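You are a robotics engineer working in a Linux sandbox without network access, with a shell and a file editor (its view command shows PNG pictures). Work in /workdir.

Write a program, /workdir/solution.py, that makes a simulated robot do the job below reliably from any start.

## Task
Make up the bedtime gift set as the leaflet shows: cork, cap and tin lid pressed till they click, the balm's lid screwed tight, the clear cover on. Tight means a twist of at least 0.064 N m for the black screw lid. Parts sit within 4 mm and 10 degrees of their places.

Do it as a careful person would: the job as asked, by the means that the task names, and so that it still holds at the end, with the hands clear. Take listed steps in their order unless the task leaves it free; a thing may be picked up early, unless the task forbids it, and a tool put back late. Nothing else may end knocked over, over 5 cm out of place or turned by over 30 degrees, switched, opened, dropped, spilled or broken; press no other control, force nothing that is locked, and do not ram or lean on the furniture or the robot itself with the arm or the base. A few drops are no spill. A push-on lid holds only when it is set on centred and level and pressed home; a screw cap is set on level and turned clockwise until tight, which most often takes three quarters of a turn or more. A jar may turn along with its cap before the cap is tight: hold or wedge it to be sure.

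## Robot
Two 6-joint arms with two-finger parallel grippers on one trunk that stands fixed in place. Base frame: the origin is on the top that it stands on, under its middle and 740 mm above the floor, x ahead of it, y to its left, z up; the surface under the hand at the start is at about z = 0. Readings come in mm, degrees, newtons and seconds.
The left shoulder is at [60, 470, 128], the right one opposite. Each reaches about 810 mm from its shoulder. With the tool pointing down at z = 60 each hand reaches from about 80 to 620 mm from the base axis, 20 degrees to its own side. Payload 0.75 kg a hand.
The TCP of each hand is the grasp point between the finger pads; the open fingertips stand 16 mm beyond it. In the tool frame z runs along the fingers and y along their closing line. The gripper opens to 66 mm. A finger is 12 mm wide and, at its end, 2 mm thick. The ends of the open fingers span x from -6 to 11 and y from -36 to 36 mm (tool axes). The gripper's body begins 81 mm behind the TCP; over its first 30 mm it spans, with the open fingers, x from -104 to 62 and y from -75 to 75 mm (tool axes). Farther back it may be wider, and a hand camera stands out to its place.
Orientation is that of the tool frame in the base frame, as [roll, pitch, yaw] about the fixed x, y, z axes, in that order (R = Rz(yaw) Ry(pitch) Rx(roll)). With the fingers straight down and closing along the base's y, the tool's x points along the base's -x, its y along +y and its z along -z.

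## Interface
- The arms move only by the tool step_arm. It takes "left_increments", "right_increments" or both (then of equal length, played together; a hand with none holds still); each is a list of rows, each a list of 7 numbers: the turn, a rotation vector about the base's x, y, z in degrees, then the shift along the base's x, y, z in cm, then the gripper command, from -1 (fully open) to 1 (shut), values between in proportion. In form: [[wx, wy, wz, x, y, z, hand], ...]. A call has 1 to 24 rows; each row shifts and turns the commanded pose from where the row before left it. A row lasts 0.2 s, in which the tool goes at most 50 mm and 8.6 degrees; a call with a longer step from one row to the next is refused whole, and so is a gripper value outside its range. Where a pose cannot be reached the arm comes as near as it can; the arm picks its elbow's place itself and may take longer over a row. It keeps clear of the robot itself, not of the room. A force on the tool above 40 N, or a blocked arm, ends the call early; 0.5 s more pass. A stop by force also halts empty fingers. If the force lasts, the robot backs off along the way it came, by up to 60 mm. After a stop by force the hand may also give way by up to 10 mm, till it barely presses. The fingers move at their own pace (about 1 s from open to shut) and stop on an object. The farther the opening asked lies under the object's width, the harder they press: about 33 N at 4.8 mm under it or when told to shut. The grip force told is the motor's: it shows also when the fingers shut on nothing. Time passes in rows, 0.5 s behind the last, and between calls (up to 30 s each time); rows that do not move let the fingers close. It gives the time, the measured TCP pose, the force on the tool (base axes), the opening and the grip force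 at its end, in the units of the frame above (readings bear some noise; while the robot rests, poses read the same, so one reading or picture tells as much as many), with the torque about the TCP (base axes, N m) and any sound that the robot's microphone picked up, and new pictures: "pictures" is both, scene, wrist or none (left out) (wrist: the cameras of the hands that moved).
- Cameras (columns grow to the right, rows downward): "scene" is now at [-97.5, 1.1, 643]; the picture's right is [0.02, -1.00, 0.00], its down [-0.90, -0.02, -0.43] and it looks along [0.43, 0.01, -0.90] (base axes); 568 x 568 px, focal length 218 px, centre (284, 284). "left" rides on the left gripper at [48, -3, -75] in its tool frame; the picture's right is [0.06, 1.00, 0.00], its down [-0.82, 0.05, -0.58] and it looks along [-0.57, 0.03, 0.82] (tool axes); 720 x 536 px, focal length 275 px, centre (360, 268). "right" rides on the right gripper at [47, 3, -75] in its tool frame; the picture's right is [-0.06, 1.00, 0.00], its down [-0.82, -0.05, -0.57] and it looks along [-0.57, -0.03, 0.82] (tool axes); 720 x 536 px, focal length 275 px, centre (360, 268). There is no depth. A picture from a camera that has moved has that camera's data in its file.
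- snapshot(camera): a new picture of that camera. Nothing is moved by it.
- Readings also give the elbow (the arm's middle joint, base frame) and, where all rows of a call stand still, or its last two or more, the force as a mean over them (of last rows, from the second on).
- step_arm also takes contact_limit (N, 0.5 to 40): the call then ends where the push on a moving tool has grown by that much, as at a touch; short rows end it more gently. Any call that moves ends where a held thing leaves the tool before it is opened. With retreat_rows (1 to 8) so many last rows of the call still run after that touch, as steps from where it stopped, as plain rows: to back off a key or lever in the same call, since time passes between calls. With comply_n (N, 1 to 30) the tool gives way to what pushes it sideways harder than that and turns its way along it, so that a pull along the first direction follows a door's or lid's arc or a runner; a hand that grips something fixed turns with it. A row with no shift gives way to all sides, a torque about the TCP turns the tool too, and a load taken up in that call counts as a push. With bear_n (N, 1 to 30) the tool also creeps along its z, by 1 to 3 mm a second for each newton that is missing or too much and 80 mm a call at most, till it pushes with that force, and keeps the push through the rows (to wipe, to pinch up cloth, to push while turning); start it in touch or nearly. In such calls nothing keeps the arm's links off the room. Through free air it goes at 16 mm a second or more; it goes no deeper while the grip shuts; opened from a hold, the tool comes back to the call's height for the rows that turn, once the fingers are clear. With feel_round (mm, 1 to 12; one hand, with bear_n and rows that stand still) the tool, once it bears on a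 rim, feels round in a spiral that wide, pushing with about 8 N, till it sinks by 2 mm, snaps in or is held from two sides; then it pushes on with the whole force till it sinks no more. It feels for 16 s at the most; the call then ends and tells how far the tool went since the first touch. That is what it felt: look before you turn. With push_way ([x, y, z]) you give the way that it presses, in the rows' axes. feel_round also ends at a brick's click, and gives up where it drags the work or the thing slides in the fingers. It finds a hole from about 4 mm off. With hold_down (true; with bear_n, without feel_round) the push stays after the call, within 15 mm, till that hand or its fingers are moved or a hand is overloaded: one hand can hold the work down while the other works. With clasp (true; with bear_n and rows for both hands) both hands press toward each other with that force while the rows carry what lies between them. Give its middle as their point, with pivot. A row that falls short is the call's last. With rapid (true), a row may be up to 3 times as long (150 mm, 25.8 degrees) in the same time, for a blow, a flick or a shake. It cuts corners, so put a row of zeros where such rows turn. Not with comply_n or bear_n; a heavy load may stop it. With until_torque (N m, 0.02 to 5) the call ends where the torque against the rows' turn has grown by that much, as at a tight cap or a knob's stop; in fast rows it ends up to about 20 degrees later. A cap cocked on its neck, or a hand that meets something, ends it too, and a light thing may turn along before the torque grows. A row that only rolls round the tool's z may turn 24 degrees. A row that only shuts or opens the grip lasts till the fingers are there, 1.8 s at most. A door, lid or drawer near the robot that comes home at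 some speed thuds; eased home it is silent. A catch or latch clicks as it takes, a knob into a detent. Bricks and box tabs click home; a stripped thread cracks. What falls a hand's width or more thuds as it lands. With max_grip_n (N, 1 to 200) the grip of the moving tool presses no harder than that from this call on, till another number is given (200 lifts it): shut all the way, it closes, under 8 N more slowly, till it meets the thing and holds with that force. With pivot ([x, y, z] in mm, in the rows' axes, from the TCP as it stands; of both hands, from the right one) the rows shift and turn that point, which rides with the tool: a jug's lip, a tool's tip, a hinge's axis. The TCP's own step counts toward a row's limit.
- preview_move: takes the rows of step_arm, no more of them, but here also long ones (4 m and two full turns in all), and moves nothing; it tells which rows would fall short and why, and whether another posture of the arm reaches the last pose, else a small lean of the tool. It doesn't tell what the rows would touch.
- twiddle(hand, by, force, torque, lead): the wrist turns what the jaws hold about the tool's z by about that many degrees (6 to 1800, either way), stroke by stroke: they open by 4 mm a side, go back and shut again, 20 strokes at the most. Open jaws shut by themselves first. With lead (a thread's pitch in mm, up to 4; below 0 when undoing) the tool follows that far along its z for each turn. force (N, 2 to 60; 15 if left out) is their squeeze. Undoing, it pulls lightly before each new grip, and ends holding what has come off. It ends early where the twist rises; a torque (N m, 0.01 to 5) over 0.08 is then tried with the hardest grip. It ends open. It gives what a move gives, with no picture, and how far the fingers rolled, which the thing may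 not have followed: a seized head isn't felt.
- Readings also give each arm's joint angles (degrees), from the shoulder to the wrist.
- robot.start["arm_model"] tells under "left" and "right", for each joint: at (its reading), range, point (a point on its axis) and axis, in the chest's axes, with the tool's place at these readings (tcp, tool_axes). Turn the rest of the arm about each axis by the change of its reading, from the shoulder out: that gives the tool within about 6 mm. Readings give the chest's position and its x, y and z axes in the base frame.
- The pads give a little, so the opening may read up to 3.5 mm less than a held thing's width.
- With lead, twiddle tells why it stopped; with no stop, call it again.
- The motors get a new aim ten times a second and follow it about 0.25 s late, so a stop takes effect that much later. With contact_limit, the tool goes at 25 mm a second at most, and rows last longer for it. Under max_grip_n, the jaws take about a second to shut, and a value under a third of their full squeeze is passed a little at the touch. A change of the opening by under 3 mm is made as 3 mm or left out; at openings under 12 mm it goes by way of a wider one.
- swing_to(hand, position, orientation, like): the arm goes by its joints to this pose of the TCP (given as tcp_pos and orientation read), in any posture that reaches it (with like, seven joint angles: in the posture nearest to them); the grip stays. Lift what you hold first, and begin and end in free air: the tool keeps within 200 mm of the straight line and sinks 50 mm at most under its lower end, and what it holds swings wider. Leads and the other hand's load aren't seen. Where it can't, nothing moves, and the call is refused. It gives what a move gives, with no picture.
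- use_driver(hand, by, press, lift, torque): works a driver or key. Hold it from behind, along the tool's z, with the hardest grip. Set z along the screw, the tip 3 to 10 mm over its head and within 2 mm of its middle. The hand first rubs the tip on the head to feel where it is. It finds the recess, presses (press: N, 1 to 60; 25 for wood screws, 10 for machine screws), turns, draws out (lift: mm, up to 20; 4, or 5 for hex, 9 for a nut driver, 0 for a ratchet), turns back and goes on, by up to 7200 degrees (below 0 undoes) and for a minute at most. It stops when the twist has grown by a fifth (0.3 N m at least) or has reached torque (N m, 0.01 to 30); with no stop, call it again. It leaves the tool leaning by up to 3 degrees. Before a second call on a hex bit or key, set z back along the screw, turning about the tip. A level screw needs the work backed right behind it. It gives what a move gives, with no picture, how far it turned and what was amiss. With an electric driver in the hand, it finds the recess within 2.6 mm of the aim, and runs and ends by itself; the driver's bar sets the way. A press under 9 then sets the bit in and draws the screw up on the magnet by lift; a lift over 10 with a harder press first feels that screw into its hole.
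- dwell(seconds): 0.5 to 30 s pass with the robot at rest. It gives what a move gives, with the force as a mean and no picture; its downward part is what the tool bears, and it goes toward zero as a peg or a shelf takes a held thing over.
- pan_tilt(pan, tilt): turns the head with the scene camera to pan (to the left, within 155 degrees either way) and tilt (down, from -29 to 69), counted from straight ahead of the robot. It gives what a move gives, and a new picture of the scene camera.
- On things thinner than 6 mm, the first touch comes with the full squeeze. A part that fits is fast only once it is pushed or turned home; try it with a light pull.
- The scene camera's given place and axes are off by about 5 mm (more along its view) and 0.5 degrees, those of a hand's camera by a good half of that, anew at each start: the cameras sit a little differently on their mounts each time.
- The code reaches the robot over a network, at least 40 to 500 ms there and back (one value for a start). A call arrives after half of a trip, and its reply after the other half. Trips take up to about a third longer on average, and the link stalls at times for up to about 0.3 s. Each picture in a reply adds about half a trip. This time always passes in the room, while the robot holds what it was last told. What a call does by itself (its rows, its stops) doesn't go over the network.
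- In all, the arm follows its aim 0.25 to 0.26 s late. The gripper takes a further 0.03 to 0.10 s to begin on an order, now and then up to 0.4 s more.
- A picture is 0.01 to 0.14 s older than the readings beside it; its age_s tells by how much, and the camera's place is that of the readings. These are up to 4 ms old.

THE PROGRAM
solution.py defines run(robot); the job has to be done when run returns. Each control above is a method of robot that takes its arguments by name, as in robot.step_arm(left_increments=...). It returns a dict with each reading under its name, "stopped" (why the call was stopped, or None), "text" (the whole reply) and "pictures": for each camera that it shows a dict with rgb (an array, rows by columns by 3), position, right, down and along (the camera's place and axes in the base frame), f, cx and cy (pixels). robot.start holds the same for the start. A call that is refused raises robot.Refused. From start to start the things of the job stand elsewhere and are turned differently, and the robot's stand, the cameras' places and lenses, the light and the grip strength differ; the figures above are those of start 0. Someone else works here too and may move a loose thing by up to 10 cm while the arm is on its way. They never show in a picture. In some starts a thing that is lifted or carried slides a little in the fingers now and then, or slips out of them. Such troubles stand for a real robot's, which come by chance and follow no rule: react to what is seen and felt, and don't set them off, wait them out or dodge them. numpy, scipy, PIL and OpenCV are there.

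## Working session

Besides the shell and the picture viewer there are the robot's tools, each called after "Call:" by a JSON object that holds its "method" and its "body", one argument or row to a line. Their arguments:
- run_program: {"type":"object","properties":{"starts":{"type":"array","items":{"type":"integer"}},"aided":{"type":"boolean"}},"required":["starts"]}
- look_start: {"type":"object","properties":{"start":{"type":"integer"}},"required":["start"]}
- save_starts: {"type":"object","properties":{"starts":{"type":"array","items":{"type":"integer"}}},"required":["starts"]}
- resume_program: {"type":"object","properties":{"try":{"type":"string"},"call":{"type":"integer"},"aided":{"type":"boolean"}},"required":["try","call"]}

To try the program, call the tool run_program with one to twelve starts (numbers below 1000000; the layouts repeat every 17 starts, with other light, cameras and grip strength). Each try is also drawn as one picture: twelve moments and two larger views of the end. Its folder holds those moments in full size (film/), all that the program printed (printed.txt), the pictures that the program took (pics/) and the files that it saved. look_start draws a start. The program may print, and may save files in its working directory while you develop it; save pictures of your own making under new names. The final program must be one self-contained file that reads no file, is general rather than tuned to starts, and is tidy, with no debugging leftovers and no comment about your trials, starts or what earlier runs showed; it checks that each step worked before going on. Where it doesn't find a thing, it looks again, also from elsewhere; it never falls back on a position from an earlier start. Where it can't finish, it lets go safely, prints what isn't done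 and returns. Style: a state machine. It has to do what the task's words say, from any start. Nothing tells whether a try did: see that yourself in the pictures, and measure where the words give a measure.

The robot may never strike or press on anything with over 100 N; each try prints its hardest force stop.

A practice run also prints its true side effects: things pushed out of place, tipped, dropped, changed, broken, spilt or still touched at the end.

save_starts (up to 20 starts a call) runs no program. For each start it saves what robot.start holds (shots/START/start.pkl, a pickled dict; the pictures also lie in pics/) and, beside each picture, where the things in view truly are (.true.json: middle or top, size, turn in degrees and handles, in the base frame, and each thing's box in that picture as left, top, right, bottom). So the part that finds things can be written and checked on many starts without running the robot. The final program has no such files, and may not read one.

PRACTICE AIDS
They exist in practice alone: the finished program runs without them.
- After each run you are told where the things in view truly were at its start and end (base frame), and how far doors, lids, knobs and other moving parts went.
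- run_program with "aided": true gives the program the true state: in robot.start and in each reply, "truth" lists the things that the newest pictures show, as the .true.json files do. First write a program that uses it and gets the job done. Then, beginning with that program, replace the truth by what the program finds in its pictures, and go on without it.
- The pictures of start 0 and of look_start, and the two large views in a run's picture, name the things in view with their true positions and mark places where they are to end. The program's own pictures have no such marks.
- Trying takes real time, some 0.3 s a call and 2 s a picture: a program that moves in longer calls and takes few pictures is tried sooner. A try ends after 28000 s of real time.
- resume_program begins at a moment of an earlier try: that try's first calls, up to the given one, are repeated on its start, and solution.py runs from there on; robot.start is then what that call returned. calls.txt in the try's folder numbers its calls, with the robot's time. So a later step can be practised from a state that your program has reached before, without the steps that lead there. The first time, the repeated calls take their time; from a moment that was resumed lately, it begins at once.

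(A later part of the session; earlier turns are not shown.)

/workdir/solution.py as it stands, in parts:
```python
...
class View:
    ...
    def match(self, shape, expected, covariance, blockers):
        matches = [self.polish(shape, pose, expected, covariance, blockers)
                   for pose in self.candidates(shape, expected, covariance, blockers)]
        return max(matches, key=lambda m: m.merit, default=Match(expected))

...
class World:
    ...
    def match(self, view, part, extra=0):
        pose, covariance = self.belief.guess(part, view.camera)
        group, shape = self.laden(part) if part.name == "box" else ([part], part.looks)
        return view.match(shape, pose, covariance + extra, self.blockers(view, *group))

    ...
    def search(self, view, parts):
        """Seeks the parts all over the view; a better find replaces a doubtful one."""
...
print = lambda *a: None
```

Call:
{"method": "run_program", "body": {
  "starts": [0,1,2,4,5,7,8,10,11,13,14,15],
  "aided": true
}}

```text
start 0: the program ran to its end; ended at 743 s after 250 calls; force stops 0; side effects: none; picture: runs/023_start0/film.png
truly, at the start (base frame, mm): purple gift box base middle [304.0, -73.0, 17.0], turned -82.0 degrees; pink foam insert middle [242.0, 387.0, 22.0], turned -108.0 degrees; bath salts jar middle [410.0, -458.0, 44.0], turned -99.0 degrees; pillow mist bottle middle [424.0, -374.0, 57.0], turned -99.0 degrees; travel candle tin middle [432.0, -294.0, 36.0], turned -99.0 degrees; purple roll-on oil middle [276.0, -441.0, 47.0], turned -99.0 degrees; green roll-on oil middle [369.0, -274.0, 47.0], turned -99.0 degrees; square balm jar middle [350.0, -402.0, 35.0], turned -91.0 degrees; teal tea caddy middle [359.0, -336.0, 42.0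], turned -105.0 degrees; clear gift cover middle [401.0, 334.0, 73.0], turned -108.0 degrees; cork stopper middle [212.0, -425.0, 22.0], turned 81.0 degrees; white spray cap middle [231.0, -312.0, 25.0], turned 81.0 degrees; copper tin lid middle [304.0, -268.0, 18.0], turned 81.0 degrees; black screw lid middle [283.0, -366.0, 19.0], turned 81.0 degrees; gift goods board middle [325.0, -358.0, 6.0], turned -99.0 degrees; gift set leaflet middle [604.0, -33.0, 133.0], turned -90.0 degrees
truly, at the end (base frame, mm): purple gift box base middle [300.0, -69.0, 17.0], turned -82.0 degrees; pink foam insert middle [301.0, -69.0, 16.0], turned -82.0 degrees; bath salts jar middle [322.0, 0.0, 38.0], turned -82.0 degrees; pillow mist bottle middle [335.0, -62.0, 51.0], turned -82.0 degrees; travel candle tin middle [339.0, -127.0, 30.0], turned -82.0 degrees; purple roll-on oil middle [253.0, 2.0, 41.0], turned -80.0 degrees; green roll-on oil middle [260.0, -41.0, 41.0], turned -82.0 degrees; square balm jar middle [270.0, -92.0, 29.0], turned 98.0 degrees; teal tea caddy middle [268.0, -135.0, 46.0], turned -104.0 degrees; clear gift cover middle [300.0, -70.0, 67.0], turned -82.0 degrees; cork stopper middle [212.0, -425.0, 22.0], turned 81.0 degrees; white spray cap middle [231.0, -311.0, 25.0], turned 81.0 degrees; copper tin lid middle [305.0, -267.0, 18.0], turned 81.0 degrees; black screw lid middle [283.0, -366.0, 19.0], turned 81.0 degrees; gift goods board middle [325.0, -357.0, 6.0], turned -99.0 degrees; gift packaging board middle [325.0, 360.0, 6.0], turned -108.0 degrees

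start 1: the program ran to its end; ended at 527 s after 205 calls; force stops 0; side effects: none; picture: runs/023_start1/film.png
truly, at the start (base frame, mm): purple gift box base middle [303.0, 38.0, 17.0], turned -108.0 degrees; pink foam insert middle [237.0, 341.0, 22.0], turned -96.0 degrees; bath salts jar middle [433.0, -424.0, 44.0], turned -83.0 degrees; pillow mist bottle middle [423.0, -339.0, 57.0], turned -83.0 degrees; travel candle tin middle [409.0, -260.0, 36.0], turned -83.0 degrees; purple roll-on oil middle [300.0, -445.0, 47.0], turned -83.0 degrees; green roll-on oil middle [343.0, -258.0, 47.0], turned -83.0 degrees; square balm jar middle [361.0, -387.0, 35.0], turned -75.0 degrees; teal tea caddy middle [351.0, -321.0, 42.0], turned -89.0 degrees; clear gift cover middle [405.0, 324.0, 73.0], turned -96.0 degrees; cork stopper middle [235.0, -447.0, 22.0], turned 97.0 degrees; white spray cap middle [221.0, -333.0, 25.0], turned 97.0 degrees; copper tin lid middle [279.0, -271.0, 18.0], turned 97.0 degrees; black screw lid middle [286.0, -371.0, 19.0], turned 97.0 degrees; gift set leaflet middle [593.0, -53.0, 133.0], turned -90.0 degrees; gift packaging board middle [325.0, 332.0, 6.0], turned -96.0 degrees
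truly, at the end (base frame, mm): purple gift box base middle [298.0, 36.0, 17.0], turned -109.0 degrees; pink foam insert middle [299.0, 36.0, 16.0], turned -110.0 degrees; bath salts jar middle [351.0, 88.0, 38.0], turned -109.0 degrees; pillow mist bottle middle [332.0, 26.0, 51.0], turned -110.0 degrees; travel candle tin middle [305.0, -34.0, 30.0], turned -126.0 degrees; purple roll-on oil middle [290.0, 120.0, 41.0], turned -110.0 degrees; green roll-on oil middle [276.0, 80.0, 41.0], turned -110.0 degrees; square balm jar middle [260.0, 29.0, 29.0], turned -110.0 degrees; teal tea caddy middle [284.0, -335.0, 26.0], turned 64.0 degrees; clear gift cover middle [299.0, 37.0, 67.0], turned -110.0 degrees; cork stopper middle [235.0, -447.0, 22.0], turned 97.0 degrees; white spray cap middle [221.0, -333.0, 25.0], turned 97.0 degrees; copper tin lid middle [279.0, -265.0, 18.0], turned 91.0 degrees; black screw lid middle [279.0, -378.0, 19.0], turned 96.0 degrees; gift goods board middle [324.0, -351.0, 6.0], turned -83.0 degrees; gift packaging board middle [325.0, 332.0, 6.0], turned -96.0 degrees

start 2: the program ran to its end; ended at 2334 s after 330 calls; force stops 0; side effects: bset oil broken; picture: runs/023_start2/film.png
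truly, at the start (base frame, mm): purple gift box base middle [291.0, -63.0, 17.0], turned -96.0 degrees; pink foam insert middle [235.0, 236.0, 22.0], turned -90.0 degrees; bath salts jar middle [443.0, -425.0, 44.0], turned -84.0 degrees; pillow mist bottle middle [435.0, -341.0, 57.0], turned -84.0 degrees; travel candle tin middle [422.0, -262.0, 36.0], turned -84.0 degrees; purple roll-on oil middle [309.0, -444.0, 47.0], turned -84.0 degrees; green roll-on oil middle [356.0, -258.0, 47.0], turned -84.0 degrees; square balm jar middle [371.0, -387.0, 35.0], turned -76.0 degrees; teal tea caddy middle [362.0, -321.0, 42.0], turned -90.0 degrees; clear gift cover middle [403.0, 236.0, 73.0], turned -90.0 degrees; cork stopper middle [244.0, -445.0, 22.0], turned 96.0 degrees; white spray cap middle [233.0, -331.0, 25.0], turned 96.0 degrees; copper tin lid middle [292.0, -269.0, 18.0], turned 96.0 degrees; black screw lid middle [297.0, -369.0, 19.0], turned 96.0 degrees; gift goods board middle [335.0, -351.0, 6.0], turned -84.0 degrees; gift packaging board middle [323.0, 236.0, 6.0], turned -90.0 degrees
truly, at the end (base frame, mm): purple gift box base middle [288.0, -65.0, 17.0], turned -96.0 degrees; pink foam insert middle [289.0, -64.0, 16.0], turned -96.0 degrees; bath salts jar middle [327.0, -3.0, 38.0], turned -96.0 degrees; pillow mist bottle middle [324.0, -66.0, 51.0], turned -96.0 degrees; travel candle tin middle [308.0, -126.0, 40.0], turned -114.0 degrees; purple roll-on oil middle [-6324.0, 15252.0, -60764.0], turned 156.0 degrees; green roll-on oil middle [256.0, -26.0, 41.0], turned -95.0 degrees; square balm jar middle [267.0, -218.0, 24.0], turned 98.0 degrees; teal tea caddy middle [247.0, -134.0, 36.0], turned -97.0 degrees; clear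 gift cover middle [272.0, -62.0, 79.0], turned -96.0 degrees; cork stopper middle [244.0, -445.0, 22.0], turned 96.0 degrees; white spray cap middle [227.0, -336.0, 25.0], turned 98.0 degrees; copper tin lid middle [295.0, -280.0, 18.0], turned 95.0 degrees; black screw lid middle [297.0, -369.0, 19.0], turned 96.0 degrees; gift goods board middle [335.0, -351.0, 6.0], turned -84.0 degrees; gift packaging board middle [323.0, 236.0, 6.0], turned -90.0 degrees

start 4: the program ran to its end; ended at 1061 s after 275 calls; force stops 0; side effects: none; picture: runs/023_start4/film.png
truly, at the start (base frame, mm): purple gift box base middle [317.0, 28.0, 17.0], turned -95.0 degrees; pink foam insert middle [275.0, 328.0, 22.0], turned -92.0 degrees; bath salts jar middle [431.0, -456.0, 44.0], turned -95.0 degrees; pillow mist bottle middle [438.0, -371.0, 57.0], turned -95.0 degrees; travel candle tin middle [439.0, -291.0, 36.0], turned -95.0 degrees; purple roll-on oil middle [296.0, -449.0, 47.0], turned -95.0 degrees; green roll-on oil middle [376.0, -276.0, 47.0], turned -95.0 degrees; square balm jar middle [367.0, -405.0, 35.0], turned -87.0 degrees; teal tea caddy middle [370.0, -338.0, 42.0], turned -100.0 degrees; clear gift cover middle [443.0, 323.0, 73.0], turned -92.0 degrees; cork stopper middle [231.0, -439.0, 22.0], turned 85.0 degrees; white spray cap middle [241.0, -324.0, 25.0], turned 85.0 degrees; copper tin lid middle [310.0, -275.0, 18.0], turned 85.0 degrees; black screw lid middle [297.0, -374.0, 19.0], turned 85.0 degrees; gift set leaflet middle [600.0, -30.0, 133.0], turned -90.0 degrees; gift goods board middle [338.0, -363.0, 6.0], turned -95.0 degrees
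truly, at the end (base frame, mm): purple gift box base middle [309.0, 67.0, 17.0], turned -99.0 degrees; pink foam insert middle [309.0, 67.0, 16.0], turned -99.0 degrees; bath salts jar middle [350.0, 128.0, 38.0], turned -98.0 degrees; pillow mist bottle middle [344.0, 64.0, 51.0], turned -98.0 degrees; travel candle tin middle [331.0, 5.0, 40.0], turned -128.0 degrees; purple roll-on oil middle [285.0, 148.0, 41.0], turned -98.0 degrees; green roll-on oil middle [278.0, 105.0, 41.0], turned 178.0 degrees; square balm jar middle [272.0, 54.0, 29.0], turned -98.0 degrees; teal tea caddy middle [375.0, -313.0, 26.0], turned -105.0 degrees; clear gift cover middle [308.0, 67.0, 67.0], turned -99.0 degrees; cork stopper middle [231.0, -439.0, 22.0], turned 85.0 degrees; white spray cap middle [241.0, -324.0, 25.0], turned 85.0 degrees; copper tin lid middle [310.0, -275.0, 18.0], turned 85.0 degrees; black screw lid middle [297.0, -374.0, 19.0], turned 85.0 degrees; gift goods board middle [338.0, -363.0, 6.0], turned -95.0 degrees; gift packaging board middle [363.0, 325.0, 6.0], turned -92.0 degrees

start 5: the program ran to its end; ended at 1248 s after 328 calls; force stops 0; side effects: none; picture: runs/023_start5/film.png
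truly, at the start (base frame, mm): purple gift box base middle [284.0, -62.0, 17.0], turned -71.0 degrees; pink foam insert middle [220.0, 294.0, 22.0], turned -103.0 degrees; bath salts jar middle [439.0, -451.0, 44.0], turned -90.0 degrees; pillow mist bottle middle [440.0, -366.0, 57.0], turned -90.0 degrees; travel candle tin middle [435.0, -286.0, 36.0], turned -90.0 degrees; purple roll-on oil middle [304.0, -456.0, 47.0], turned -90.0 degrees; green roll-on oil middle [370.0, -276.0, 47.0], turned -90.0 degrees; square balm jar middle [372.0, -406.0, 35.0], turned -82.0 degrees; teal tea caddy middle [370.0, -339.0, 42.0], turned -96.0 degrees; clear gift cover middle [384.0, 256.0, 73.0], turned -103.0 degrees; cork stopper middle [239.0, -451.0, 22.0], turned 90.0 degrees; white spray cap middle [240.0, -336.0, 25.0], turned 90.0 degrees; copper tin lid middle [305.0, -281.0, 18.0], turned 90.0 degrees; black screw lid middle [300.0, -381.0, 19.0], turned 90.0 degrees; gift set leaflet middle [600.0, -30.0, 133.0], turned -90.0 degrees; gift goods board middle [340.0, -366.0, 6.0], turned -90.0 degrees
truly, at the end (base frame, mm): purple gift box base middle [316.0, -77.0, 17.0], turned -59.0 degrees; pink foam insert middle [317.0, -78.0, 16.0], turned -59.0 degrees; bath salts jar middle [309.0, -6.0, 38.0], turned -59.0 degrees; pillow mist bottle middle [344.0, -59.0, 51.0], turned -59.0 degrees; travel candle tin middle [369.0, -220.0, 29.0], turned 114.0 degrees; purple roll-on oil middle [247.0, -31.0, 41.0], turned -58.0 degrees; green roll-on oil middle [133.0, -205.0, 11.0], turned -135.0 degrees; square balm jar middle [295.0, -109.0, 36.0], turned -59.0 degrees; teal tea caddy middle [324.0, -158.0, 36.0], turned -61.0 degrees; clear gift cover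 middle [350.0, -6.0, 89.0], turned -64.0 degrees; cork stopper middle [239.0, -451.0, 22.0], turned 90.0 degrees; white spray cap middle [240.0, -336.0, 25.0], turned 90.0 degrees; copper tin lid middle [305.0, -281.0, 18.0], turned 90.0 degrees; black screw lid middle [300.0, -381.0, 19.0], turned 90.0 degrees; gift goods board middle [340.0, -366.0, 6.0], turned -90.0 degrees; gift packaging board middle [306.0, 274.0, 6.0], turned -103.0 degrees

start 7: the program ran to its end; ended at 1326 s after 393 calls; force stops 0; side effects: none; picture: runs/023_start7/film.png
truly, at the start (base frame, mm): purple gift box base middle [261.0, -52.0, 17.0], turned -73.0 degrees; pink foam insert middle [208.0, 261.0, 22.0], turned -85.0 degrees; bath salts jar middle [418.0, -460.0, 44.0], turned -91.0 degrees; pillow mist bottle middle [419.0, -375.0, 57.0], turned -91.0 degrees; travel candle tin middle [416.0, -295.0, 36.0], turned -91.0 degrees; purple roll-on oil middle [283.0, -464.0, 47.0], turned -91.0 degrees; green roll-on oil middle [351.0, -284.0, 47.0], turned -91.0 degrees; square balm jar middle [351.0, -414.0, 35.0], turned -83.0 degrees; teal tea caddy middle [350.0, -347.0, 42.0], turned -96.0 degrees; clear gift cover middle [375.0, 275.0, 73.0], turned -85.0 degrees; cork stopper middle [218.0, -458.0, 22.0], turned 89.0 degrees; white spray cap middle [220.0, -343.0, 25.0], turned 89.0 degrees; copper tin lid middle [286.0, -289.0, 18.0], turned 89.0 degrees; black screw lid middle [279.0, -388.0, 19.0], turned 89.0 degrees; gift packaging board middle [295.0, 268.0, 6.0], turned -85.0 degrees; gift goods board middle [319.0, -374.0, 6.0], turned -91.0 degrees
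truly, at the end (base frame, mm): purple gift box base middle [260.0, -56.0, 17.0], turned -73.0 degrees; pink foam insert middle [260.0, -55.0, 16.0], turned -73.0 degrees; bath salts jar middle [271.0, 16.0, 38.0], turned -73.0 degrees; pillow mist bottle middle [292.0, -43.0, 51.0], turned -73.0 degrees; travel candle tin middle [306.0, -102.0, 40.0], turned -82.0 degrees; purple roll-on oil middle [54.0, -27.0, 11.0], turned 134.0 degrees; green roll-on oil middle [216.0, -33.0, 42.0], turned -74.0 degrees; square balm jar middle [232.0, -83.0, 29.0], turned 107.0 degrees; teal tea caddy middle [248.0, -136.0, 36.0], turned -72.0 degrees; clear gift cover middle [280.0, 24.0, 87.0], turned 167.0 degrees; cork stopper middle [218.0, -458.0, 22.0], turned 89.0 degrees; white spray cap middle [220.0, -343.0, 25.0], turned 89.0 degrees; copper tin lid middle [282.0, -291.0, 18.0], turned 88.0 degrees; black screw lid middle [279.0, -389.0, 19.0], turned 89.0 degrees; gift goods board middle [319.0, -374.0, 6.0], turned -91.0 degrees; gift packaging board middle [295.0, 268.0, 6.0], turned -85.0 degrees

start 8: the program ran to its end; ended at 567 s after 188 calls; force stops 0; side effects: none; picture: runs/023_start8/film.png
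truly, at the start (base frame, mm): purple gift box base middle [248.0, -59.0, 17.0], turned -72.0 degrees; pink foam insert middle [219.0, 283.0, 22.0], turned -100.0 degrees; bath salts jar middle [449.0, -472.0, 44.0], turned -90.0 degrees; pillow mist bottle middle [449.0, -387.0, 57.0], turned -90.0 degrees; travel candle tin middle [444.0, -307.0, 36.0], turned -90.0 degrees; purple roll-on oil middle [314.0, -476.0, 47.0], turned -90.0 degrees; green roll-on oil middle [379.0, -296.0, 47.0], turned -90.0 degrees; square balm jar middle [381.0, -426.0, 35.0], turned -82.0 degrees; teal tea caddy middle [379.0, -359.0, 42.0], turned -96.0 degrees; clear gift cover middle [385.0, 253.0, 73.0], turned -100.0 degrees; cork stopper middle [249.0, -471.0, 22.0], turned 90.0 degrees; white spray cap middle [249.0, -356.0, 25.0], turned 90.0 degrees; copper tin lid middle [314.0, -301.0, 18.0], turned 90.0 degrees; black screw lid middle [309.0, -401.0, 19.0], turned 90.0 degrees; gift set leaflet middle [600.0, -30.0, 133.0], turned -90.0 degrees; gift goods board middle [349.0, -386.0, 6.0], turned -90.0 degrees
truly, at the end (base frame, mm): purple gift box base middle [244.0, -61.0, 17.0], turned -73.0 degrees; pink foam insert middle [244.0, -62.0, 16.0], turned -74.0 degrees; bath salts jar middle [256.0, 11.0, 38.0], turned -71.0 degrees; pillow mist bottle middle [277.0, -50.0, 51.0], turned -72.0 degrees; travel candle tin middle [353.0, -184.0, 24.0], turned -79.0 degrees; purple roll-on oil middle [188.0, 1.0, 41.0], turned -76.0 degrees; green roll-on oil middle [199.0, -41.0, 41.0], turned -65.0 degrees; square balm jar middle [217.0, -89.0, 29.0], turned 17.0 degrees; teal tea caddy middle [232.0, -142.0, 36.0], turned -74.0 degrees; clear gift cover middle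 [245.0, -61.0, 67.0], turned -73.0 degrees; cork stopper middle [249.0, -471.0, 22.0], turned 90.0 degrees; white spray cap middle [249.0, -356.0, 25.0], turned 90.0 degrees; copper tin lid middle [320.0, -307.0, 18.0], turned 92.0 degrees; black screw lid middle [300.0, -409.0, 19.0], turned 91.0 degrees; gift goods board middle [349.0, -386.0, 6.0], turned -90.0 degrees; gift packaging board middle [306.0, 267.0, 6.0], turned -100.0 degrees

start 10: the program ran to its end; ended at 1244 s after 379 calls; force stops 0; side effects: none; picture: runs/023_start10/film.png
truly, at the start (base frame, mm): purple gift box base middle [246.0, 2.0, 17.0], turned -106.0 degrees; pink foam insert middle [240.0, 362.0, 22.0], turned -97.0 degrees; bath salts jar middle [428.0, -441.0, 44.0], turned -94.0 degrees; pillow mist bottle middle [434.0, -357.0, 57.0], turned -94.0 degrees; travel candle tin middle [434.0, -276.0, 36.0], turned -94.0 degrees; purple roll-on oil middle [293.0, -438.0, 47.0], turned -94.0 degrees; green roll-on oil middle [370.0, -262.0, 47.0], turned -94.0 degrees; square balm jar middle [363.0, -392.0, 35.0], turned -86.0 degrees; teal tea caddy middle [366.0, -325.0, 42.0], turned -99.0 degrees; clear gift cover middle [407.0, 343.0, 73.0], turned -97.0 degrees; cork stopper middle [229.0, -428.0, 22.0], turned 86.0 degrees; white spray cap middle [236.0, -314.0, 25.0], turned 86.0 degrees; copper tin lid middle [305.0, -263.0, 18.0], turned 86.0 degrees; black screw lid middle [293.0, -362.0, 19.0], turned 86.0 degrees; gift goods board middle [334.0, -350.0, 6.0], turned -94.0 degrees; gift set leaflet middle [600.0, -30.0, 133.0], turned -90.0 degrees
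truly, at the end (base frame, mm): purple gift box base middle [243.0, 2.0, 17.0], turned -109.0 degrees; pink foam insert middle [244.0, 1.0, 16.0], turned -109.0 degrees; bath salts jar middle [294.0, 53.0, 38.0], turned -109.0 degrees; pillow mist bottle middle [276.0, -7.0, 51.0], turned -109.0 degrees; travel candle tin middle [252.0, -67.0, 30.0], turned 51.0 degrees; purple roll-on oil middle [256.0, -71.0, 89.0], turned -115.0 degrees; green roll-on oil middle [220.0, 45.0, 41.0], turned -102.0 degrees; square balm jar middle [394.0, -283.0, 30.0], turned -96.0 degrees; teal tea caddy middle [187.0, -57.0, 36.0], turned -109.0 degrees; clear gift cover middle [333.0, 149.0, 81.0], turned 156.0 degrees; cork stopper middle [229.0, -428.0, 22.0], turned 86.0 degrees; white spray cap middle [236.0, -314.0, 25.0], turned 86.0 degrees; copper tin lid middle [271.0, -267.0, 18.0], turned 88.0 degrees; black screw lid middle [293.0, -362.0, 19.0], turned 86.0 degrees; gift goods board middle [334.0, -350.0, 6.0], turned -94.0 degrees; gift packaging board middle [327.0, 352.0, 6.0], turned -97.0 degrees

start 11: the program ran to its end; ended at 759 s after 278 calls; force stops 1, the hardest at 40 N; side effects: none; picture: runs/023_start11/film.png
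truly, at the start (base frame, mm): purple gift box base middle [280.0, -47.0, 17.0], turned -87.0 degrees; pink foam insert middle [220.0, 267.0, 22.0], turned -94.0 degrees; bath salts jar middle [427.0, -431.0, 44.0], turned -91.0 degrees; pillow mist bottle middle [428.0, -346.0, 57.0], turned -91.0 degrees; travel candle tin middle [424.0, -265.0, 36.0], turned -91.0 degrees; purple roll-on oil middle [292.0, -434.0, 47.0], turned -91.0 degrees; green roll-on oil middle [359.0, -255.0, 47.0], turned -91.0 degrees; square balm jar middle [359.0, -385.0, 35.0], turned -83.0 degrees; teal tea caddy middle [358.0, -318.0, 42.0], turned -96.0 degrees; clear gift cover middle [388.0, 256.0, 73.0], turned -94.0 degrees; cork stopper middle [227.0, -428.0, 22.0], turned 89.0 degrees; white spray cap middle [228.0, -313.0, 25.0], turned 89.0 degrees; copper tin lid middle [294.0, -259.0, 18.0], turned 89.0 degrees; black screw lid middle [287.0, -359.0, 19.0], turned 89.0 degrees; gift goods board middle [328.0, -344.0, 6.0], turned -91.0 degrees; gift set leaflet middle [600.0, -30.0, 133.0], turned -90.0 degrees
truly, at the end (base frame, mm): purple gift box base middle [277.0, -47.0, 17.0], turned -86.0 degrees; pink foam insert middle [277.0, -47.0, 16.0], turned -86.0 degrees; bath salts jar middle [305.0, 21.0, 38.0], turned -86.0 degrees; pillow mist bottle middle [311.0, -42.0, 51.0], turned -85.0 degrees; travel candle tin middle [340.0, -176.0, 24.0], turned 84.0 degrees; purple roll-on oil middle [236.0, 27.0, 41.0], turned -86.0 degrees; green roll-on oil middle [239.0, -16.0, 41.0], turned -138.0 degrees; square balm jar middle [245.0, -69.0, 29.0], turned 94.0 degrees; teal tea caddy middle [247.0, -122.0, 36.0], turned -86.0 degrees; clear gift cover middle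 [277.0, -47.0, 67.0], turned 94.0 degrees; cork stopper middle [227.0, -428.0, 22.0], turned 89.0 degrees; white spray cap middle [223.0, -315.0, 25.0], turned 86.0 degrees; copper tin lid middle [262.0, -312.0, 18.0], turned 108.0 degrees; black screw lid middle [287.0, -359.0, 19.0], turned 89.0 degrees; gift goods board middle [328.0, -344.0, 6.0], turned -91.0 degrees; gift packaging board middle [308.0, 261.0, 6.0], turned -94.0 degrees

start 13: the program ran to its end; ended at 594 s after 249 calls; force stops 0; side effects: none; picture: runs/023_start13/film.png
truly, at the start (base frame, mm): purple gift box base middle [263.0, 58.0, 17.0], turned -76.0 degrees; pink foam insert middle [245.0, 347.0, 22.0], turned -89.0 degrees; bath salts jar middle [438.0, -460.0, 44.0], turned -92.0 degrees; pillow mist bottle middle [441.0, -375.0, 57.0], turned -92.0 degrees; travel candle tin middle [439.0, -295.0, 36.0], turned -92.0 degrees; purple roll-on oil middle [303.0, -461.0, 47.0], turned -92.0 degrees; green roll-on oil middle [374.0, -283.0, 47.0], turned -92.0 degrees; square balm jar middle [372.0, -413.0, 35.0], turned -84.0 degrees; teal tea caddy middle [372.0, -346.0, 42.0], turned -97.0 degrees; clear gift cover middle [413.0, 351.0, 73.0], turned -89.0 degrees; cork stopper middle [239.0, -454.0, 22.0], turned 88.0 degrees; white spray cap middle [242.0, -339.0, 25.0], turned 88.0 degrees; copper tin lid middle [309.0, -286.0, 18.0], turned 88.0 degrees; black screw lid middle [301.0, -386.0, 19.0], turned 88.0 degrees; gift set leaflet middle [574.0, -14.0, 133.0], turned -90.0 degrees; gift goods board middle [341.0, -372.0, 6.0], turned -92.0 degrees
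truly, at the end (base frame, mm): purple gift box base middle [260.0, 54.0, 17.0], turned -77.0 degrees; pink foam insert middle [260.0, 55.0, 16.0], turned -77.0 degrees; bath salts jar middle [276.0, 126.0, 38.0], turned -77.0 degrees; pillow mist bottle middle [292.0, 65.0, 51.0], turned -77.0 degrees; travel candle tin middle [421.0, -204.0, 25.0], turned -2.0 degrees; purple roll-on oil middle [208.0, 122.0, 41.0], turned -77.0 degrees; green roll-on oil middle [217.0, 79.0, 41.0], turned 40.0 degrees; square balm jar middle [230.0, 29.0, 29.0], turned -167.0 degrees; teal tea caddy middle [242.0, -23.0, 36.0], turned -77.0 degrees; clear gift cover middle [262.0, 54.0, 67.0], turned -77.0 degrees; cork stopper middle [235.0, -457.0, 22.0], turned 74.0 degrees; white spray cap middle [226.0, -323.0, 25.0], turned 82.0 degrees; copper tin lid middle [309.0, -286.0, 18.0], turned 88.0 degrees; black screw lid middle [269.0, -469.0, 19.0], turned 68.0 degrees; gift goods board middle [341.0, -372.0, 6.0], turned -92.0 degrees; gift packaging board middle [333.0, 349.0, 6.0], turned -89.0 degrees

start 14: the program ran to its end; ended at 901 s after 298 calls; force stops 0; side effects: none; picture: runs/023_start14/film.png
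truly, at the start (base frame, mm): purple gift box base middle [259.0, -85.0, 17.0], turned -87.0 degrees; pink foam insert middle [219.0, 280.0, 22.0], turned -102.0 degrees; bath salts jar middle [416.0, -475.0, 44.0], turned -97.0 degrees; pillow mist bottle middle [427.0, -391.0, 57.0], turned -97.0 degrees; travel candle tin middle [432.0, -311.0, 36.0], turned -97.0 degrees; purple roll-on oil middle [282.0, -463.0, 47.0], turned -97.0 degrees; green roll-on oil middle [369.0, -293.0, 47.0], turned -97.0 degrees; square balm jar middle [355.0, -422.0, 35.0], turned -89.0 degrees; teal tea caddy middle [361.0, -355.0, 42.0], turned -103.0 degrees; clear gift cover middle [383.0, 245.0, 73.0], turned -102.0 degrees; cork stopper middle [218.0, -450.0, 22.0], turned 83.0 degrees; white spray cap middle [232.0, -336.0, 25.0], turned 83.0 degrees; copper tin lid middle [304.0, -289.0, 18.0], turned 83.0 degrees; black screw lid middle [286.0, -388.0, 19.0], turned 83.0 degrees; gift packaging board middle [305.0, 262.0, 6.0], turned -102.0 degrees; gift goods board middle [328.0, -378.0, 6.0], turned -97.0 degrees
truly, at the end (base frame, mm): purple gift box base middle [254.0, -86.0, 17.0], turned -89.0 degrees; pink foam insert middle [253.0, -87.0, 16.0], turned -89.0 degrees; bath salts jar middle [283.0, -19.0, 38.0], turned -88.0 degrees; pillow mist bottle middle [288.0, -85.0, 51.0], turned -88.0 degrees; travel candle tin middle [286.0, -149.0, 30.0], turned -90.0 degrees; purple roll-on oil middle [260.0, -207.0, 31.0], turned -90.0 degrees; green roll-on oil middle [482.0, -189.0, 11.0], turned -157.0 degrees; square balm jar middle [219.0, -107.0, 29.0], turned 91.0 degrees; teal tea caddy middle [220.0, -160.0, 36.0], turned -88.0 degrees; clear gift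 cover middle [288.0, 45.0, 87.0], turned -82.0 degrees; cork stopper middle [218.0, -450.0, 22.0], turned 83.0 degrees; white spray cap middle [232.0, -336.0, 25.0], turned 83.0 degrees; copper tin lid middle [304.0, -290.0, 18.0], turned 83.0 degrees; black screw lid middle [286.0, -388.0, 19.0], turned 83.0 degrees; gift goods board middle [328.0, -378.0, 6.0], turned -97.0 degrees; gift packaging board middle [305.0, 262.0, 6.0], turned -102.0 degrees

start 15: the program ran to its end; ended at 1524 s after 381 calls; force stops 1, the hardest at 40 N; side effects: none; picture: runs/023_start15/film.png
truly, at the start (base frame, mm): purple gift box base middle [248.0, -80.0, 17.0], turned -107.0 degrees; pink foam insert middle [232.0, 236.0, 22.0], turned -89.0 degrees; bath salts jar middle [428.0, -475.0, 44.0], turned -91.0 degrees; pillow mist bottle middle [430.0, -390.0, 57.0], turned -91.0 degrees; travel candle tin middle [427.0, -310.0, 36.0], turned -91.0 degrees; purple roll-on oil middle [293.0, -476.0, 47.0], turned -91.0 degrees; green roll-on oil middle [363.0, -298.0, 47.0], turned -91.0 degrees; square balm jar middle [361.0, -428.0, 35.0], turned -83.0 degrees; teal tea caddy middle [361.0, -361.0, 42.0], turned -97.0 degrees; clear gift cover middle [400.0, 239.0, 73.0], turned -89.0 degrees; cork stopper middle [228.0, -470.0, 22.0], turned 89.0 degrees; white spray cap middle [231.0, -355.0, 25.0], turned 89.0 degrees; copper tin lid middle [298.0, -302.0, 18.0], turned 89.0 degrees; black screw lid middle [290.0, -401.0, 19.0], turned 89.0 degrees; gift packaging board middle [320.0, 238.0, 6.0], turned -89.0 degrees; gift goods board middle [330.0, -387.0, 6.0], turned -91.0 degrees
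truly, at the end (base frame, mm): purple gift box base middle [225.0, -134.0, 17.0], turned -96.0 degrees; pink foam insert middle [225.0, -134.0, 16.0], turned -96.0 degrees; bath salts jar middle [263.0, -73.0, 38.0], turned -87.0 degrees; pillow mist bottle middle [259.0, -137.0, 51.0], turned -94.0 degrees; travel candle tin middle [249.0, -195.0, 40.0], turned -105.0 degrees; purple roll-on oil middle [195.0, -54.0, 41.0], turned -96.0 degrees; green roll-on oil middle [225.0, -101.0, 37.0], turned -171.0 degrees; square balm jar middle [180.0, -206.0, 40.0], turned -96.0 degrees; teal tea caddy middle [192.0, -138.0, 40.0], turned -136.0 degrees; clear gift cover middle [189.0, 57.0, 83.0], turned -166.0 degrees; cork stopper middle [228.0, -470.0, 22.0], turned 89.0 degrees; white spray cap middle [231.0, -355.0, 25.0], turned 89.0 degrees; copper tin lid middle [298.0, -302.0, 18.0], turned 89.0 degrees; black screw lid middle [290.0, -401.0, 19.0], turned 89.0 degrees; gift goods board middle [330.0, -387.0, 6.0], turned -91.0 degrees; gift packaging board middle [320.0, 238.0, 6.0], turned -89.0 degrees
```

```bash
cd /workdir; cp tmp/final_021.py solution.py; cat > dev/dr.py <<'E'
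import sys,glob,re
for f in sorted(glob.glob(f'/workdir/runs/{sys.argv[1]}_start*/log.txt'),key=lambda f:int(f.split('start')[1].split('/')[0])):
    print('==',f.split('/')[3]); part=None; cur=None
    def flush(end):
        global cur
        if cur: print('  ',cur['n'],cur['part'][:6],cur['row'],cur['at'],'->',end,len(cur['t']),'|',cur['t'][-1][:44] if cur['t'] and end!='ok' else '')
        cur=None
    for l in open(f):
        w=l.split(None,2)
        if len(w)<3: continue
        t=w[2].strip()
        if t.startswith('STATE'):
            if t.startswith('STATE choose') and cur: flush('seated')
            part=t.split(None,2)[2]
        elif t.startswith('DROP'):
            flush('?'); m=re.match(r'DROP at row (\d+) of (\d+) \[.*, (.*)\]',t); cur=dict(n=w[0],part=part,row=f'{m[1]}/{m[2]} z{float(m[3]):.0f}',at='',t=[])
        elif t.startswith('truly') and cur and not cur['at']:
            m=re.search(r'\(\[(.*?)\], (.*?), (.*?), \[(.*?),',t); cur['at']=f"[{m[1].replace('.0','')}] tilt{m[3]} foot{m[4]}" if m else 'None'
        elif t.startswith('TROUBLE') and cur and 'dropped' not in t: cur['t'].append(t[8:])
        elif t.startswith('RETAKEN'): flush('ok')
        elif t.startswith('GAVE UP'):
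            if cur: flush('FAIL')
            else: print('    gave up',t[8:80])
E
python3 dev/dr.py 023
```

```text
== 023_start0
   72 candle 3/13 z139 [432, -294, 36] tilt0 foot12.0 -> ok 0 | 
   83 candle 1/13 z123 [431, -292, 36] tilt0 foot12.0 -> ok 0 | 
   108 balm j 2/15 z126 [348, -403, 35] tilt0 foot12.0 -> ok 0 | 
   122 balm j 7/15 z108 [286, -257, 47] tilt0 foot24.0 -> ok 0 | 
   180 tea ca 10/13 z110 [270, -139, 46] tilt59 foot13.0 -> FAIL 6 | approach no grip on the tea caddy leaves roo
   242 cover 13/18 z197  -> seated 0 | 
== 023_start1
   57 candle 3/11 z90 [370, -189, 24] tilt0 foot0.0 -> ok 0 | 
   68 candle 3/10 z92 [373, -150, 24] tilt0 foot0.0 -> ok 0 | 
   94 balm j 15/18 z107 [269, 8, 49] tilt0 foot26.0 -> ok 1 | 
   110 balm j 2/6 z101 [276, 17, 49] tilt0 foot26.0 -> ok 1 | 
   142 tea ca 3/16 z148 [284, -335, 26] tilt90 foot12.0 -> FAIL 6 | approach no grip on the tea caddy leaves roo
   198 cover 12/15 z191  -> seated 0 | 
== 023_start2
   63 candle 9/12 z97 [309, -127, 41] tilt48 foot-1.0 -> FAIL 6 | approach no grip on the candle tin leaves ro
   122 balm j 10/16 z102 [267, -218, 24] tilt90 foot0.0 -> FAIL 6 | approach the balm jar is not where it seems 
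   236 purple 4/18 z110 [-6324, 15252, -60764] tilt133 foot-60798.0 -> FAIL 6 | approach no grip on the purple roll-on leave
   271 cover 11/15 z185  -> FAIL 2 | inspect the box is not to be seen
== 023_start4
   69 candle 11/15 z100 [352, -87, 58] tilt0 foot34.0 -> FAIL 6 | approach the candle tin is not where it seem
   147 balm j 8/18 z105 [377, -135, 23] tilt0 foot0.0 -> ok 0 | 
   161 balm j 1/10 z87 [376, -137, 23] tilt0 foot0.0 -> ok 0 | 
   191 tea ca 4/17 z150 [375, -313, 26] tilt90 foot12.0 -> FAIL 6 | approach no grip on the tea caddy leaves roo
   267 cover 13/17 z184  -> seated 0 | 
== 023_start5
   60 candle 9/13 z101 [369, -220, 29] tilt163 foot-3.0 -> FAIL 6 | approach the candle tin is not where it seem
   143 balm j 12/16 z97 [253, -91, 36] tilt51 foot7.0 -> FAIL 6 | grasp the fingers have missed the balm jar
   232 green  6/12 z144  -> seated 0 | 
   261 cover 8/16 z234 [350, -6, 89] tilt17 foot0.0 -> FAIL 3 | approach the cover is not to be seen
== 023_start7
   61 candle 8/14 z97 [360, -201, 24] tilt0 foot0.0 -> ok 0 | 
   72 candle 4/9 z95 [305, -103, 43] tilt65 foot4.0 -> FAIL 6 | approach the candle tin is not where it seem
   136 balm j 8/16 z138 [364, -185, 18] tilt90 foot0.0 -> ok 0 | 
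   166 balm j 13/24 z98 [247, -204, 18] tilt90 foot0.0 -> ok 0 | 
   244 purple 10/19 z150 [54, -27, 11] tilt90 foot-4.0 -> FAIL 6 | approach no grip on the purple roll-on leave
   310 cover 3/16 z226 [319, 188, 73] tilt0 foot12.0 -> ok 0 | 
   329 cover 18/24 z238 [280, 24, 87] tilt20 foot4.0 -> FAIL 2 | approach the cover is not to be seen
== 023_start8
   63 candle 9/14 z97  -> seated 0 | 
   77 balm j 5/17 z117 [315, -375, 34] tilt77 foot12.0 -> ok 0 | 
   100 balm j 13/24 z97 [177, -303, 23] tilt0 foot0.0 -> ok 0 | 
   127 tea ca 10/16 z107 [285, -215, 30] tilt0 foot0.0 -> ok 0 | 
   181 cover 11/16 z201  -> seated 0 | 
== 023_start10
   63 candle 6/15 z101 [393, -181, 25] tilt90 foot-2.0 -> ok 1 | 
   105 candle 1/10 z80 [160, -253, 24] tilt180 foot0.0 -> ok 2 | 
   163 balm j 7/18 z116 [373, -283, 36] tilt132 foot6.0 -> FAIL 6 | approach no grip on the balm jar leaves room
   259 purple 11/20 z163 [256, -70, 89] tilt0 foot54.0 -> FAIL 6 | approach no grip on the purple roll-on leave
   307 cover 1/17 z166 [396, 330, 73] tilt0 foot12.0 -> ok 0 | 
   319 cover 14/24 z205 [333, 149, 81] tilt13 foot0.0 -> FAIL 2 | approach the cover is not to be seen
== 023_start11
   62 candle 9/13 z98  -> seated 0 | 
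   74 balm j 7/16 z95 [314, -254, 47] tilt0 foot24.0 -> ok 2 | 
   114 balm j 13/24 z124 [306, -280, 30] tilt90 foot12.0 -> ok 3 | 
   196 green  12/24 z142 [301, -189, 35] tilt0 foot0.0 -> ok 0 | 
   237 cover 1/15 z207 [378, 254, 73] tilt0 foot12.0 -> ok 0 | 
   251 cover 1/24 z161 [379, 241, 73] tilt0 foot12.0 -> ok 0 | 
== 023_start13
   60 candle 5/17 z101 [424, -269, 36] tilt0 foot12.0 -> ok 0 | 
   72 candle 4/15 z100 [421, -204, 25] tilt90 foot0.0 -> FAIL 6 | approach no grip on the candle tin leaves ro
   100 balm j 3/19 z128 [370, -414, 35] tilt0 foot12.0 -> ok 0 | 
   112 balm j 5/19 z133 [279, -340, 30] tilt90 foot12.0 -> ok 0 | 
   169 green  5/14 z140 [332, -179, 11] tilt90 foot-3.0 -> ok 1 | 
   242 cover 13/16 z186  -> seated 0 | 
== 023_start14
   69 candle 1/13 z133 [402, -316, 36] tilt0 foot12.0 -> ok 0 | 
   80 candle 4/14 z134 [405, -327, 36] tilt0 foot12.0 -> ok 1 | 
   120 balm j 4/16 z127 [343, -396, 35] tilt0 foot12.0 -> ok 0 | 
   131 balm j 9/16 z109 [248, -218, 18] tilt90 foot0.0 -> ok 0 | 
    gave up green roll-on ([482.0, -189.0, 11.0], -157.0, 90, [-4.0, 27.0])
   208 purple 7/16 z142 [260, -207, 31] tilt46 foot-3.0 -> FAIL 6 | approach no grip on the purple roll-on leave
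   237 cover 6/16 z232 [288, 45, 87] tilt7 foot12.0 -> FAIL 2 | approach the cover is not to be seen
== 023_start15
   66 candle 3/15 z141 [427, -308, 36] tilt0 foot12.0 -> ok 0 | 
   77 candle 12/15 z99 [252, -144, 42] tilt60 foot1.0 -> FAIL 6 | approach no grip on the candle tin leaves ro
   135 balm j 14/17 z96  -> seated 0 | 
    gave up tea caddy ([194.0, -138.0, 40.0], -131.0, 90, [26.0, 54.0])
   267 green  6/12 z144  -> seated 0 | 
   292 cover 6/21 z201 [324, 137, 73] tilt0 foot12.0 -> ok 0 | 
   317 cover 10/24 z234 [189, 57, 83] tilt9 foot12.0 -> FAIL 2 | approach the cover is not to be seen
```

```bash
cd /workdir; for a in "8 63" "11 62" "5 232" "15 135" "15 267"; do set -- $a; echo "== $a"; awk -v a=$2 '$1>=a && $1<=a+14' runs/023_start$1/log.txt | awk '/STATE choose/{print;exit}{print}' | grep -E "STATE|RESULT|fit (candle|green|balm)|TROUBLE" | cut -c1-170; done; ls runs/023_start8/v06*
```

```text
== 8 63
 63   216 TROUBLE carry the right arm stopped: dropped
 63   216 STATE recover candle tin
 64   218 STATE release candle tin
 65   220 STATE inspect candle tin
 68   224    fit candle tin ok s0.48 v0.80 u8 wide [  0.61   3.96 -14.94   9.58  -4.68   0.08]
 68   224 RESULT candle tin True [ -0.48   4.09 -14.93  10.51  -1.81   0.01] ([353.0, -184.0, 24.0], -79.0, 0, [0.0, 48.0]) box ([244.0, -62.0, 17.0], -73.0, 0, [0.0, 34.
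 69   227    fit candle tin ok s0.90 v0.36 u7 wide [ -1.93  -0.21 -22.29  -0.95  -2.83  -0.02]
 69   227 RESULT candle tin True [ -1.75  -0.69 -22.28  -0.11  -2.99  -0.01] ([353.0, -184.0, 24.0], -79.0, 0, [0.0, 48.0]) box ([244.0, -62.0, 17.0], -73.0, 0, [0.0, 34.
 69   227 STATE choose candle tin
== 11 62
 62   205 TROUBLE carry the right arm stopped: dropped
 62   205 STATE recover candle tin
 63   207 STATE release candle tin
 64   209 STATE inspect candle tin
 67   212    fit candle tin ok s0.50 v0.92 u6 wide [  3.88   0.85 -13.34   3.49  -9.77   0.01]
 67   212 RESULT candle tin True [  3.95   1.11 -13.32   4.06  -9.55   0.02] ([340.0, -206.0, 31.0], 84.0, 155, [-2.0, 64.0]) box ([277.0, -47.0, 17.0], -86.0, 0, [0.0, 3
 68   215    fit candle tin ok s0.51 v0.87 u4 wide [ -2.65  -0.06 -15.97  -0.38   2.44   0.  ]
 68   215 RESULT candle tin True [ -2.56  -0.21 -15.97  -0.53   2.41  -0.  ] ([340.0, -206.0, 31.0], 84.0, 155, [-2.0, 64.0]) box ([277.0, -47.0, 17.0], -86.0, 0, [0.0, 3
 68   215 STATE choose candle tin
== 5 232
232   846 TROUBLE carry the right arm stopped: dropped
232   846 STATE recover green roll-on
233   847 STATE release green roll-on
234   849 STATE inspect green roll-on
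237   851    fit green roll-on ok s0.95 v0.77 u12 wide [ -0.48  -3.97 -28.82   1.21  -0.19  -0.  ]
237   851 RESULT green roll-on True [  1.67  -3.59 -28.81   1.14   0.46   0.  ] ([133.0, -205.0, 11.0], -135.0, 90, [-1.0, 23.0]) box ([316.0, -78.0, 17.0], -59.0, 0, [0.
238   854    fit green roll-on ok s0.95 v0.85 u9 wide [ -0.39  -0.33 -27.33  -1.31  -1.59   0.  ]
238   854 RESULT green roll-on True [ -0.12  -0.45 -27.32  -0.29  -2.04  -0.  ] ([133.0, -205.0, 11.0], -135.0, 90, [-1.0, 23.0]) box ([316.0, -78.0, 17.0], -59.0, 0, [0.
238   854 STATE choose green roll-on
== 15 135
135   507 TROUBLE carry the right arm stopped: dropped
135   507 STATE recover balm jar
136   509 STATE release balm jar
137   511 STATE inspect balm jar
140   514 RESULT balm jar 0.00 [ 0.  0.  0.  0.  0.  0.] ([201.0, -98.0, 44.0], -104.0, 51, [10.0, 77.0]) box ([258.0, -32.0, 17.0], -105.0, 0, [0.0, 34.0])
142   534    fit candle tin ok s0.57 v0.68 u20  [ 0.05 -1.9  -3.41 -0.31  0.12 -0.12]
143   547    fit balm jar ok s0.65 v1.00 u1 wide [-0.94  0.07 -7.07  0.91  0.1   0.03]
143   547 RESULT balm jar True [-0.86  0.3  -7.07  0.9  -0.13  0.04] ([201.0, -98.0, 44.0], -104.0, 51, [10.0, 77.0]) box ([258.0, -32.0, 17.0], -105.0, 0, [0.0, 34.0])
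143   547 STATE choose balm jar
== 15 267
267   947 TROUBLE carry the right arm stopped: dropped
267   947 STATE recover green roll-on
268   949 STATE release green roll-on
269   951 STATE inspect green roll-on
272   955    fit green roll-on BAD s0.22 v0.82 u4  [ 0.36  0.3   0.11 -0.2   1.85 -0.01]
272   955 RESULT green roll-on False [ 0.  0.  0.  0.  0.  0.] ([227.0, -140.0, 61.0], -88.0, 0, [26.0, 96.0]) box ([225.0, -134.0, 17.0], -96.0, 0, [0.0, 34.0])
273   958    fit green roll-on ok s0.85 v0.82 u9 wide [  1.25  -1.73 -26.15  -0.51  -3.14  -0.  ]
273   958 RESULT green roll-on True [  1.21  -1.85 -26.12  -0.82  -3.07  -0.  ] ([227.0, -140.0, 61.0], -88.0, 0, [26.0, 96.0]) box ([225.0, -134.0, 17.0], -96.0, 0, [0.0
273   958 STATE choose green roll-on
runs/023_start8/v062_2.jpg
runs/023_start8/v068_3.jpg
runs/023_start8/v069_4.jpg
```

```bash
cd /workdir; ls; ls src dev; wc -l src/*.py; md5sum solution.py tmp/final_021.py; grep -n "seated" src/*.py
```

```text
build.sh
dev
pics
runs
shots
solution.py
src
start0
tmp
dev:
a1.py
a2.py
a3.py
a4.py
an1.py
an10.py
an11.py
an12.py
an13.py
an2.py
an3.py
an4.py
an5.py
an6.py
an7.py
an8.py
an9.py
ba.py
ba_box.py
ba_cover.py
ba_cover2.py
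ba_fing.py
ba_fing2.py
ba_foam.py
ba_goods.py
c1.py
c2.py
cal.py
d1.py
d2.py
d3.py
dr.py
ed.py
exp1.py
exp2.py
exp3.py
exp4.py
exp_drop.py
exp_drop2.py
f1.py
f2.py
f3.py
f4.py
f5.py
fake.py
final.py
g1.py
j1.py
j10.py
j2.py
j3.py
j4.py
j5.py
j6.py
j7.py
j8.py
j9.py
k1.py
k2.py
k3.py
kin.py
l2.py
ld.py
lg.sh
lib0.py
lib1.py
lib2.py
m1.py
main.py
measure.py
mont.py
mv.py
off.py
ov.py
p10.py
p11.py
p7.py
p8.py
p9.py
plot.py
r1.py
rect.py
s1.py
s2.py
s3.py
st1.py
st2.py
st3.py
t1.py
t2.py
t3.py
t4.py
t5.py
tab.py
trace.py

src:
a_geom.py
b_shapes.py
c_belief.py
d_parts.py
e_view.py
f_arm.py
g_world.py
h_plan.py
i_job.py
   99 src/a_geom.py
  137 src/b_shapes.py
  167 src/c_belief.py
  135 src/d_parts.py
  211 src/e_view.py
  238 src/f_arm.py
  256 src/g_world.py
  212 src/h_plan.py
  550 src/i_job.py
 2005 total
c89f75b279fc69cd28d20aa3c0f604f1  solution.py
c89f75b279fc69cd28d20aa3c0f604f1  tmp/final_021.py
src/i_job.py:161:            if self.seated(6):
src/i_job.py:214:        self.suppose_seated()
src/i_job.py:227:            self.suppose_seated()
src/i_job.py:235:            if there and self.seated():
src/i_job.py:477:    def suppose_seated(self):
src/i_job.py:521:    def seated(self, leeway=0.0):
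```

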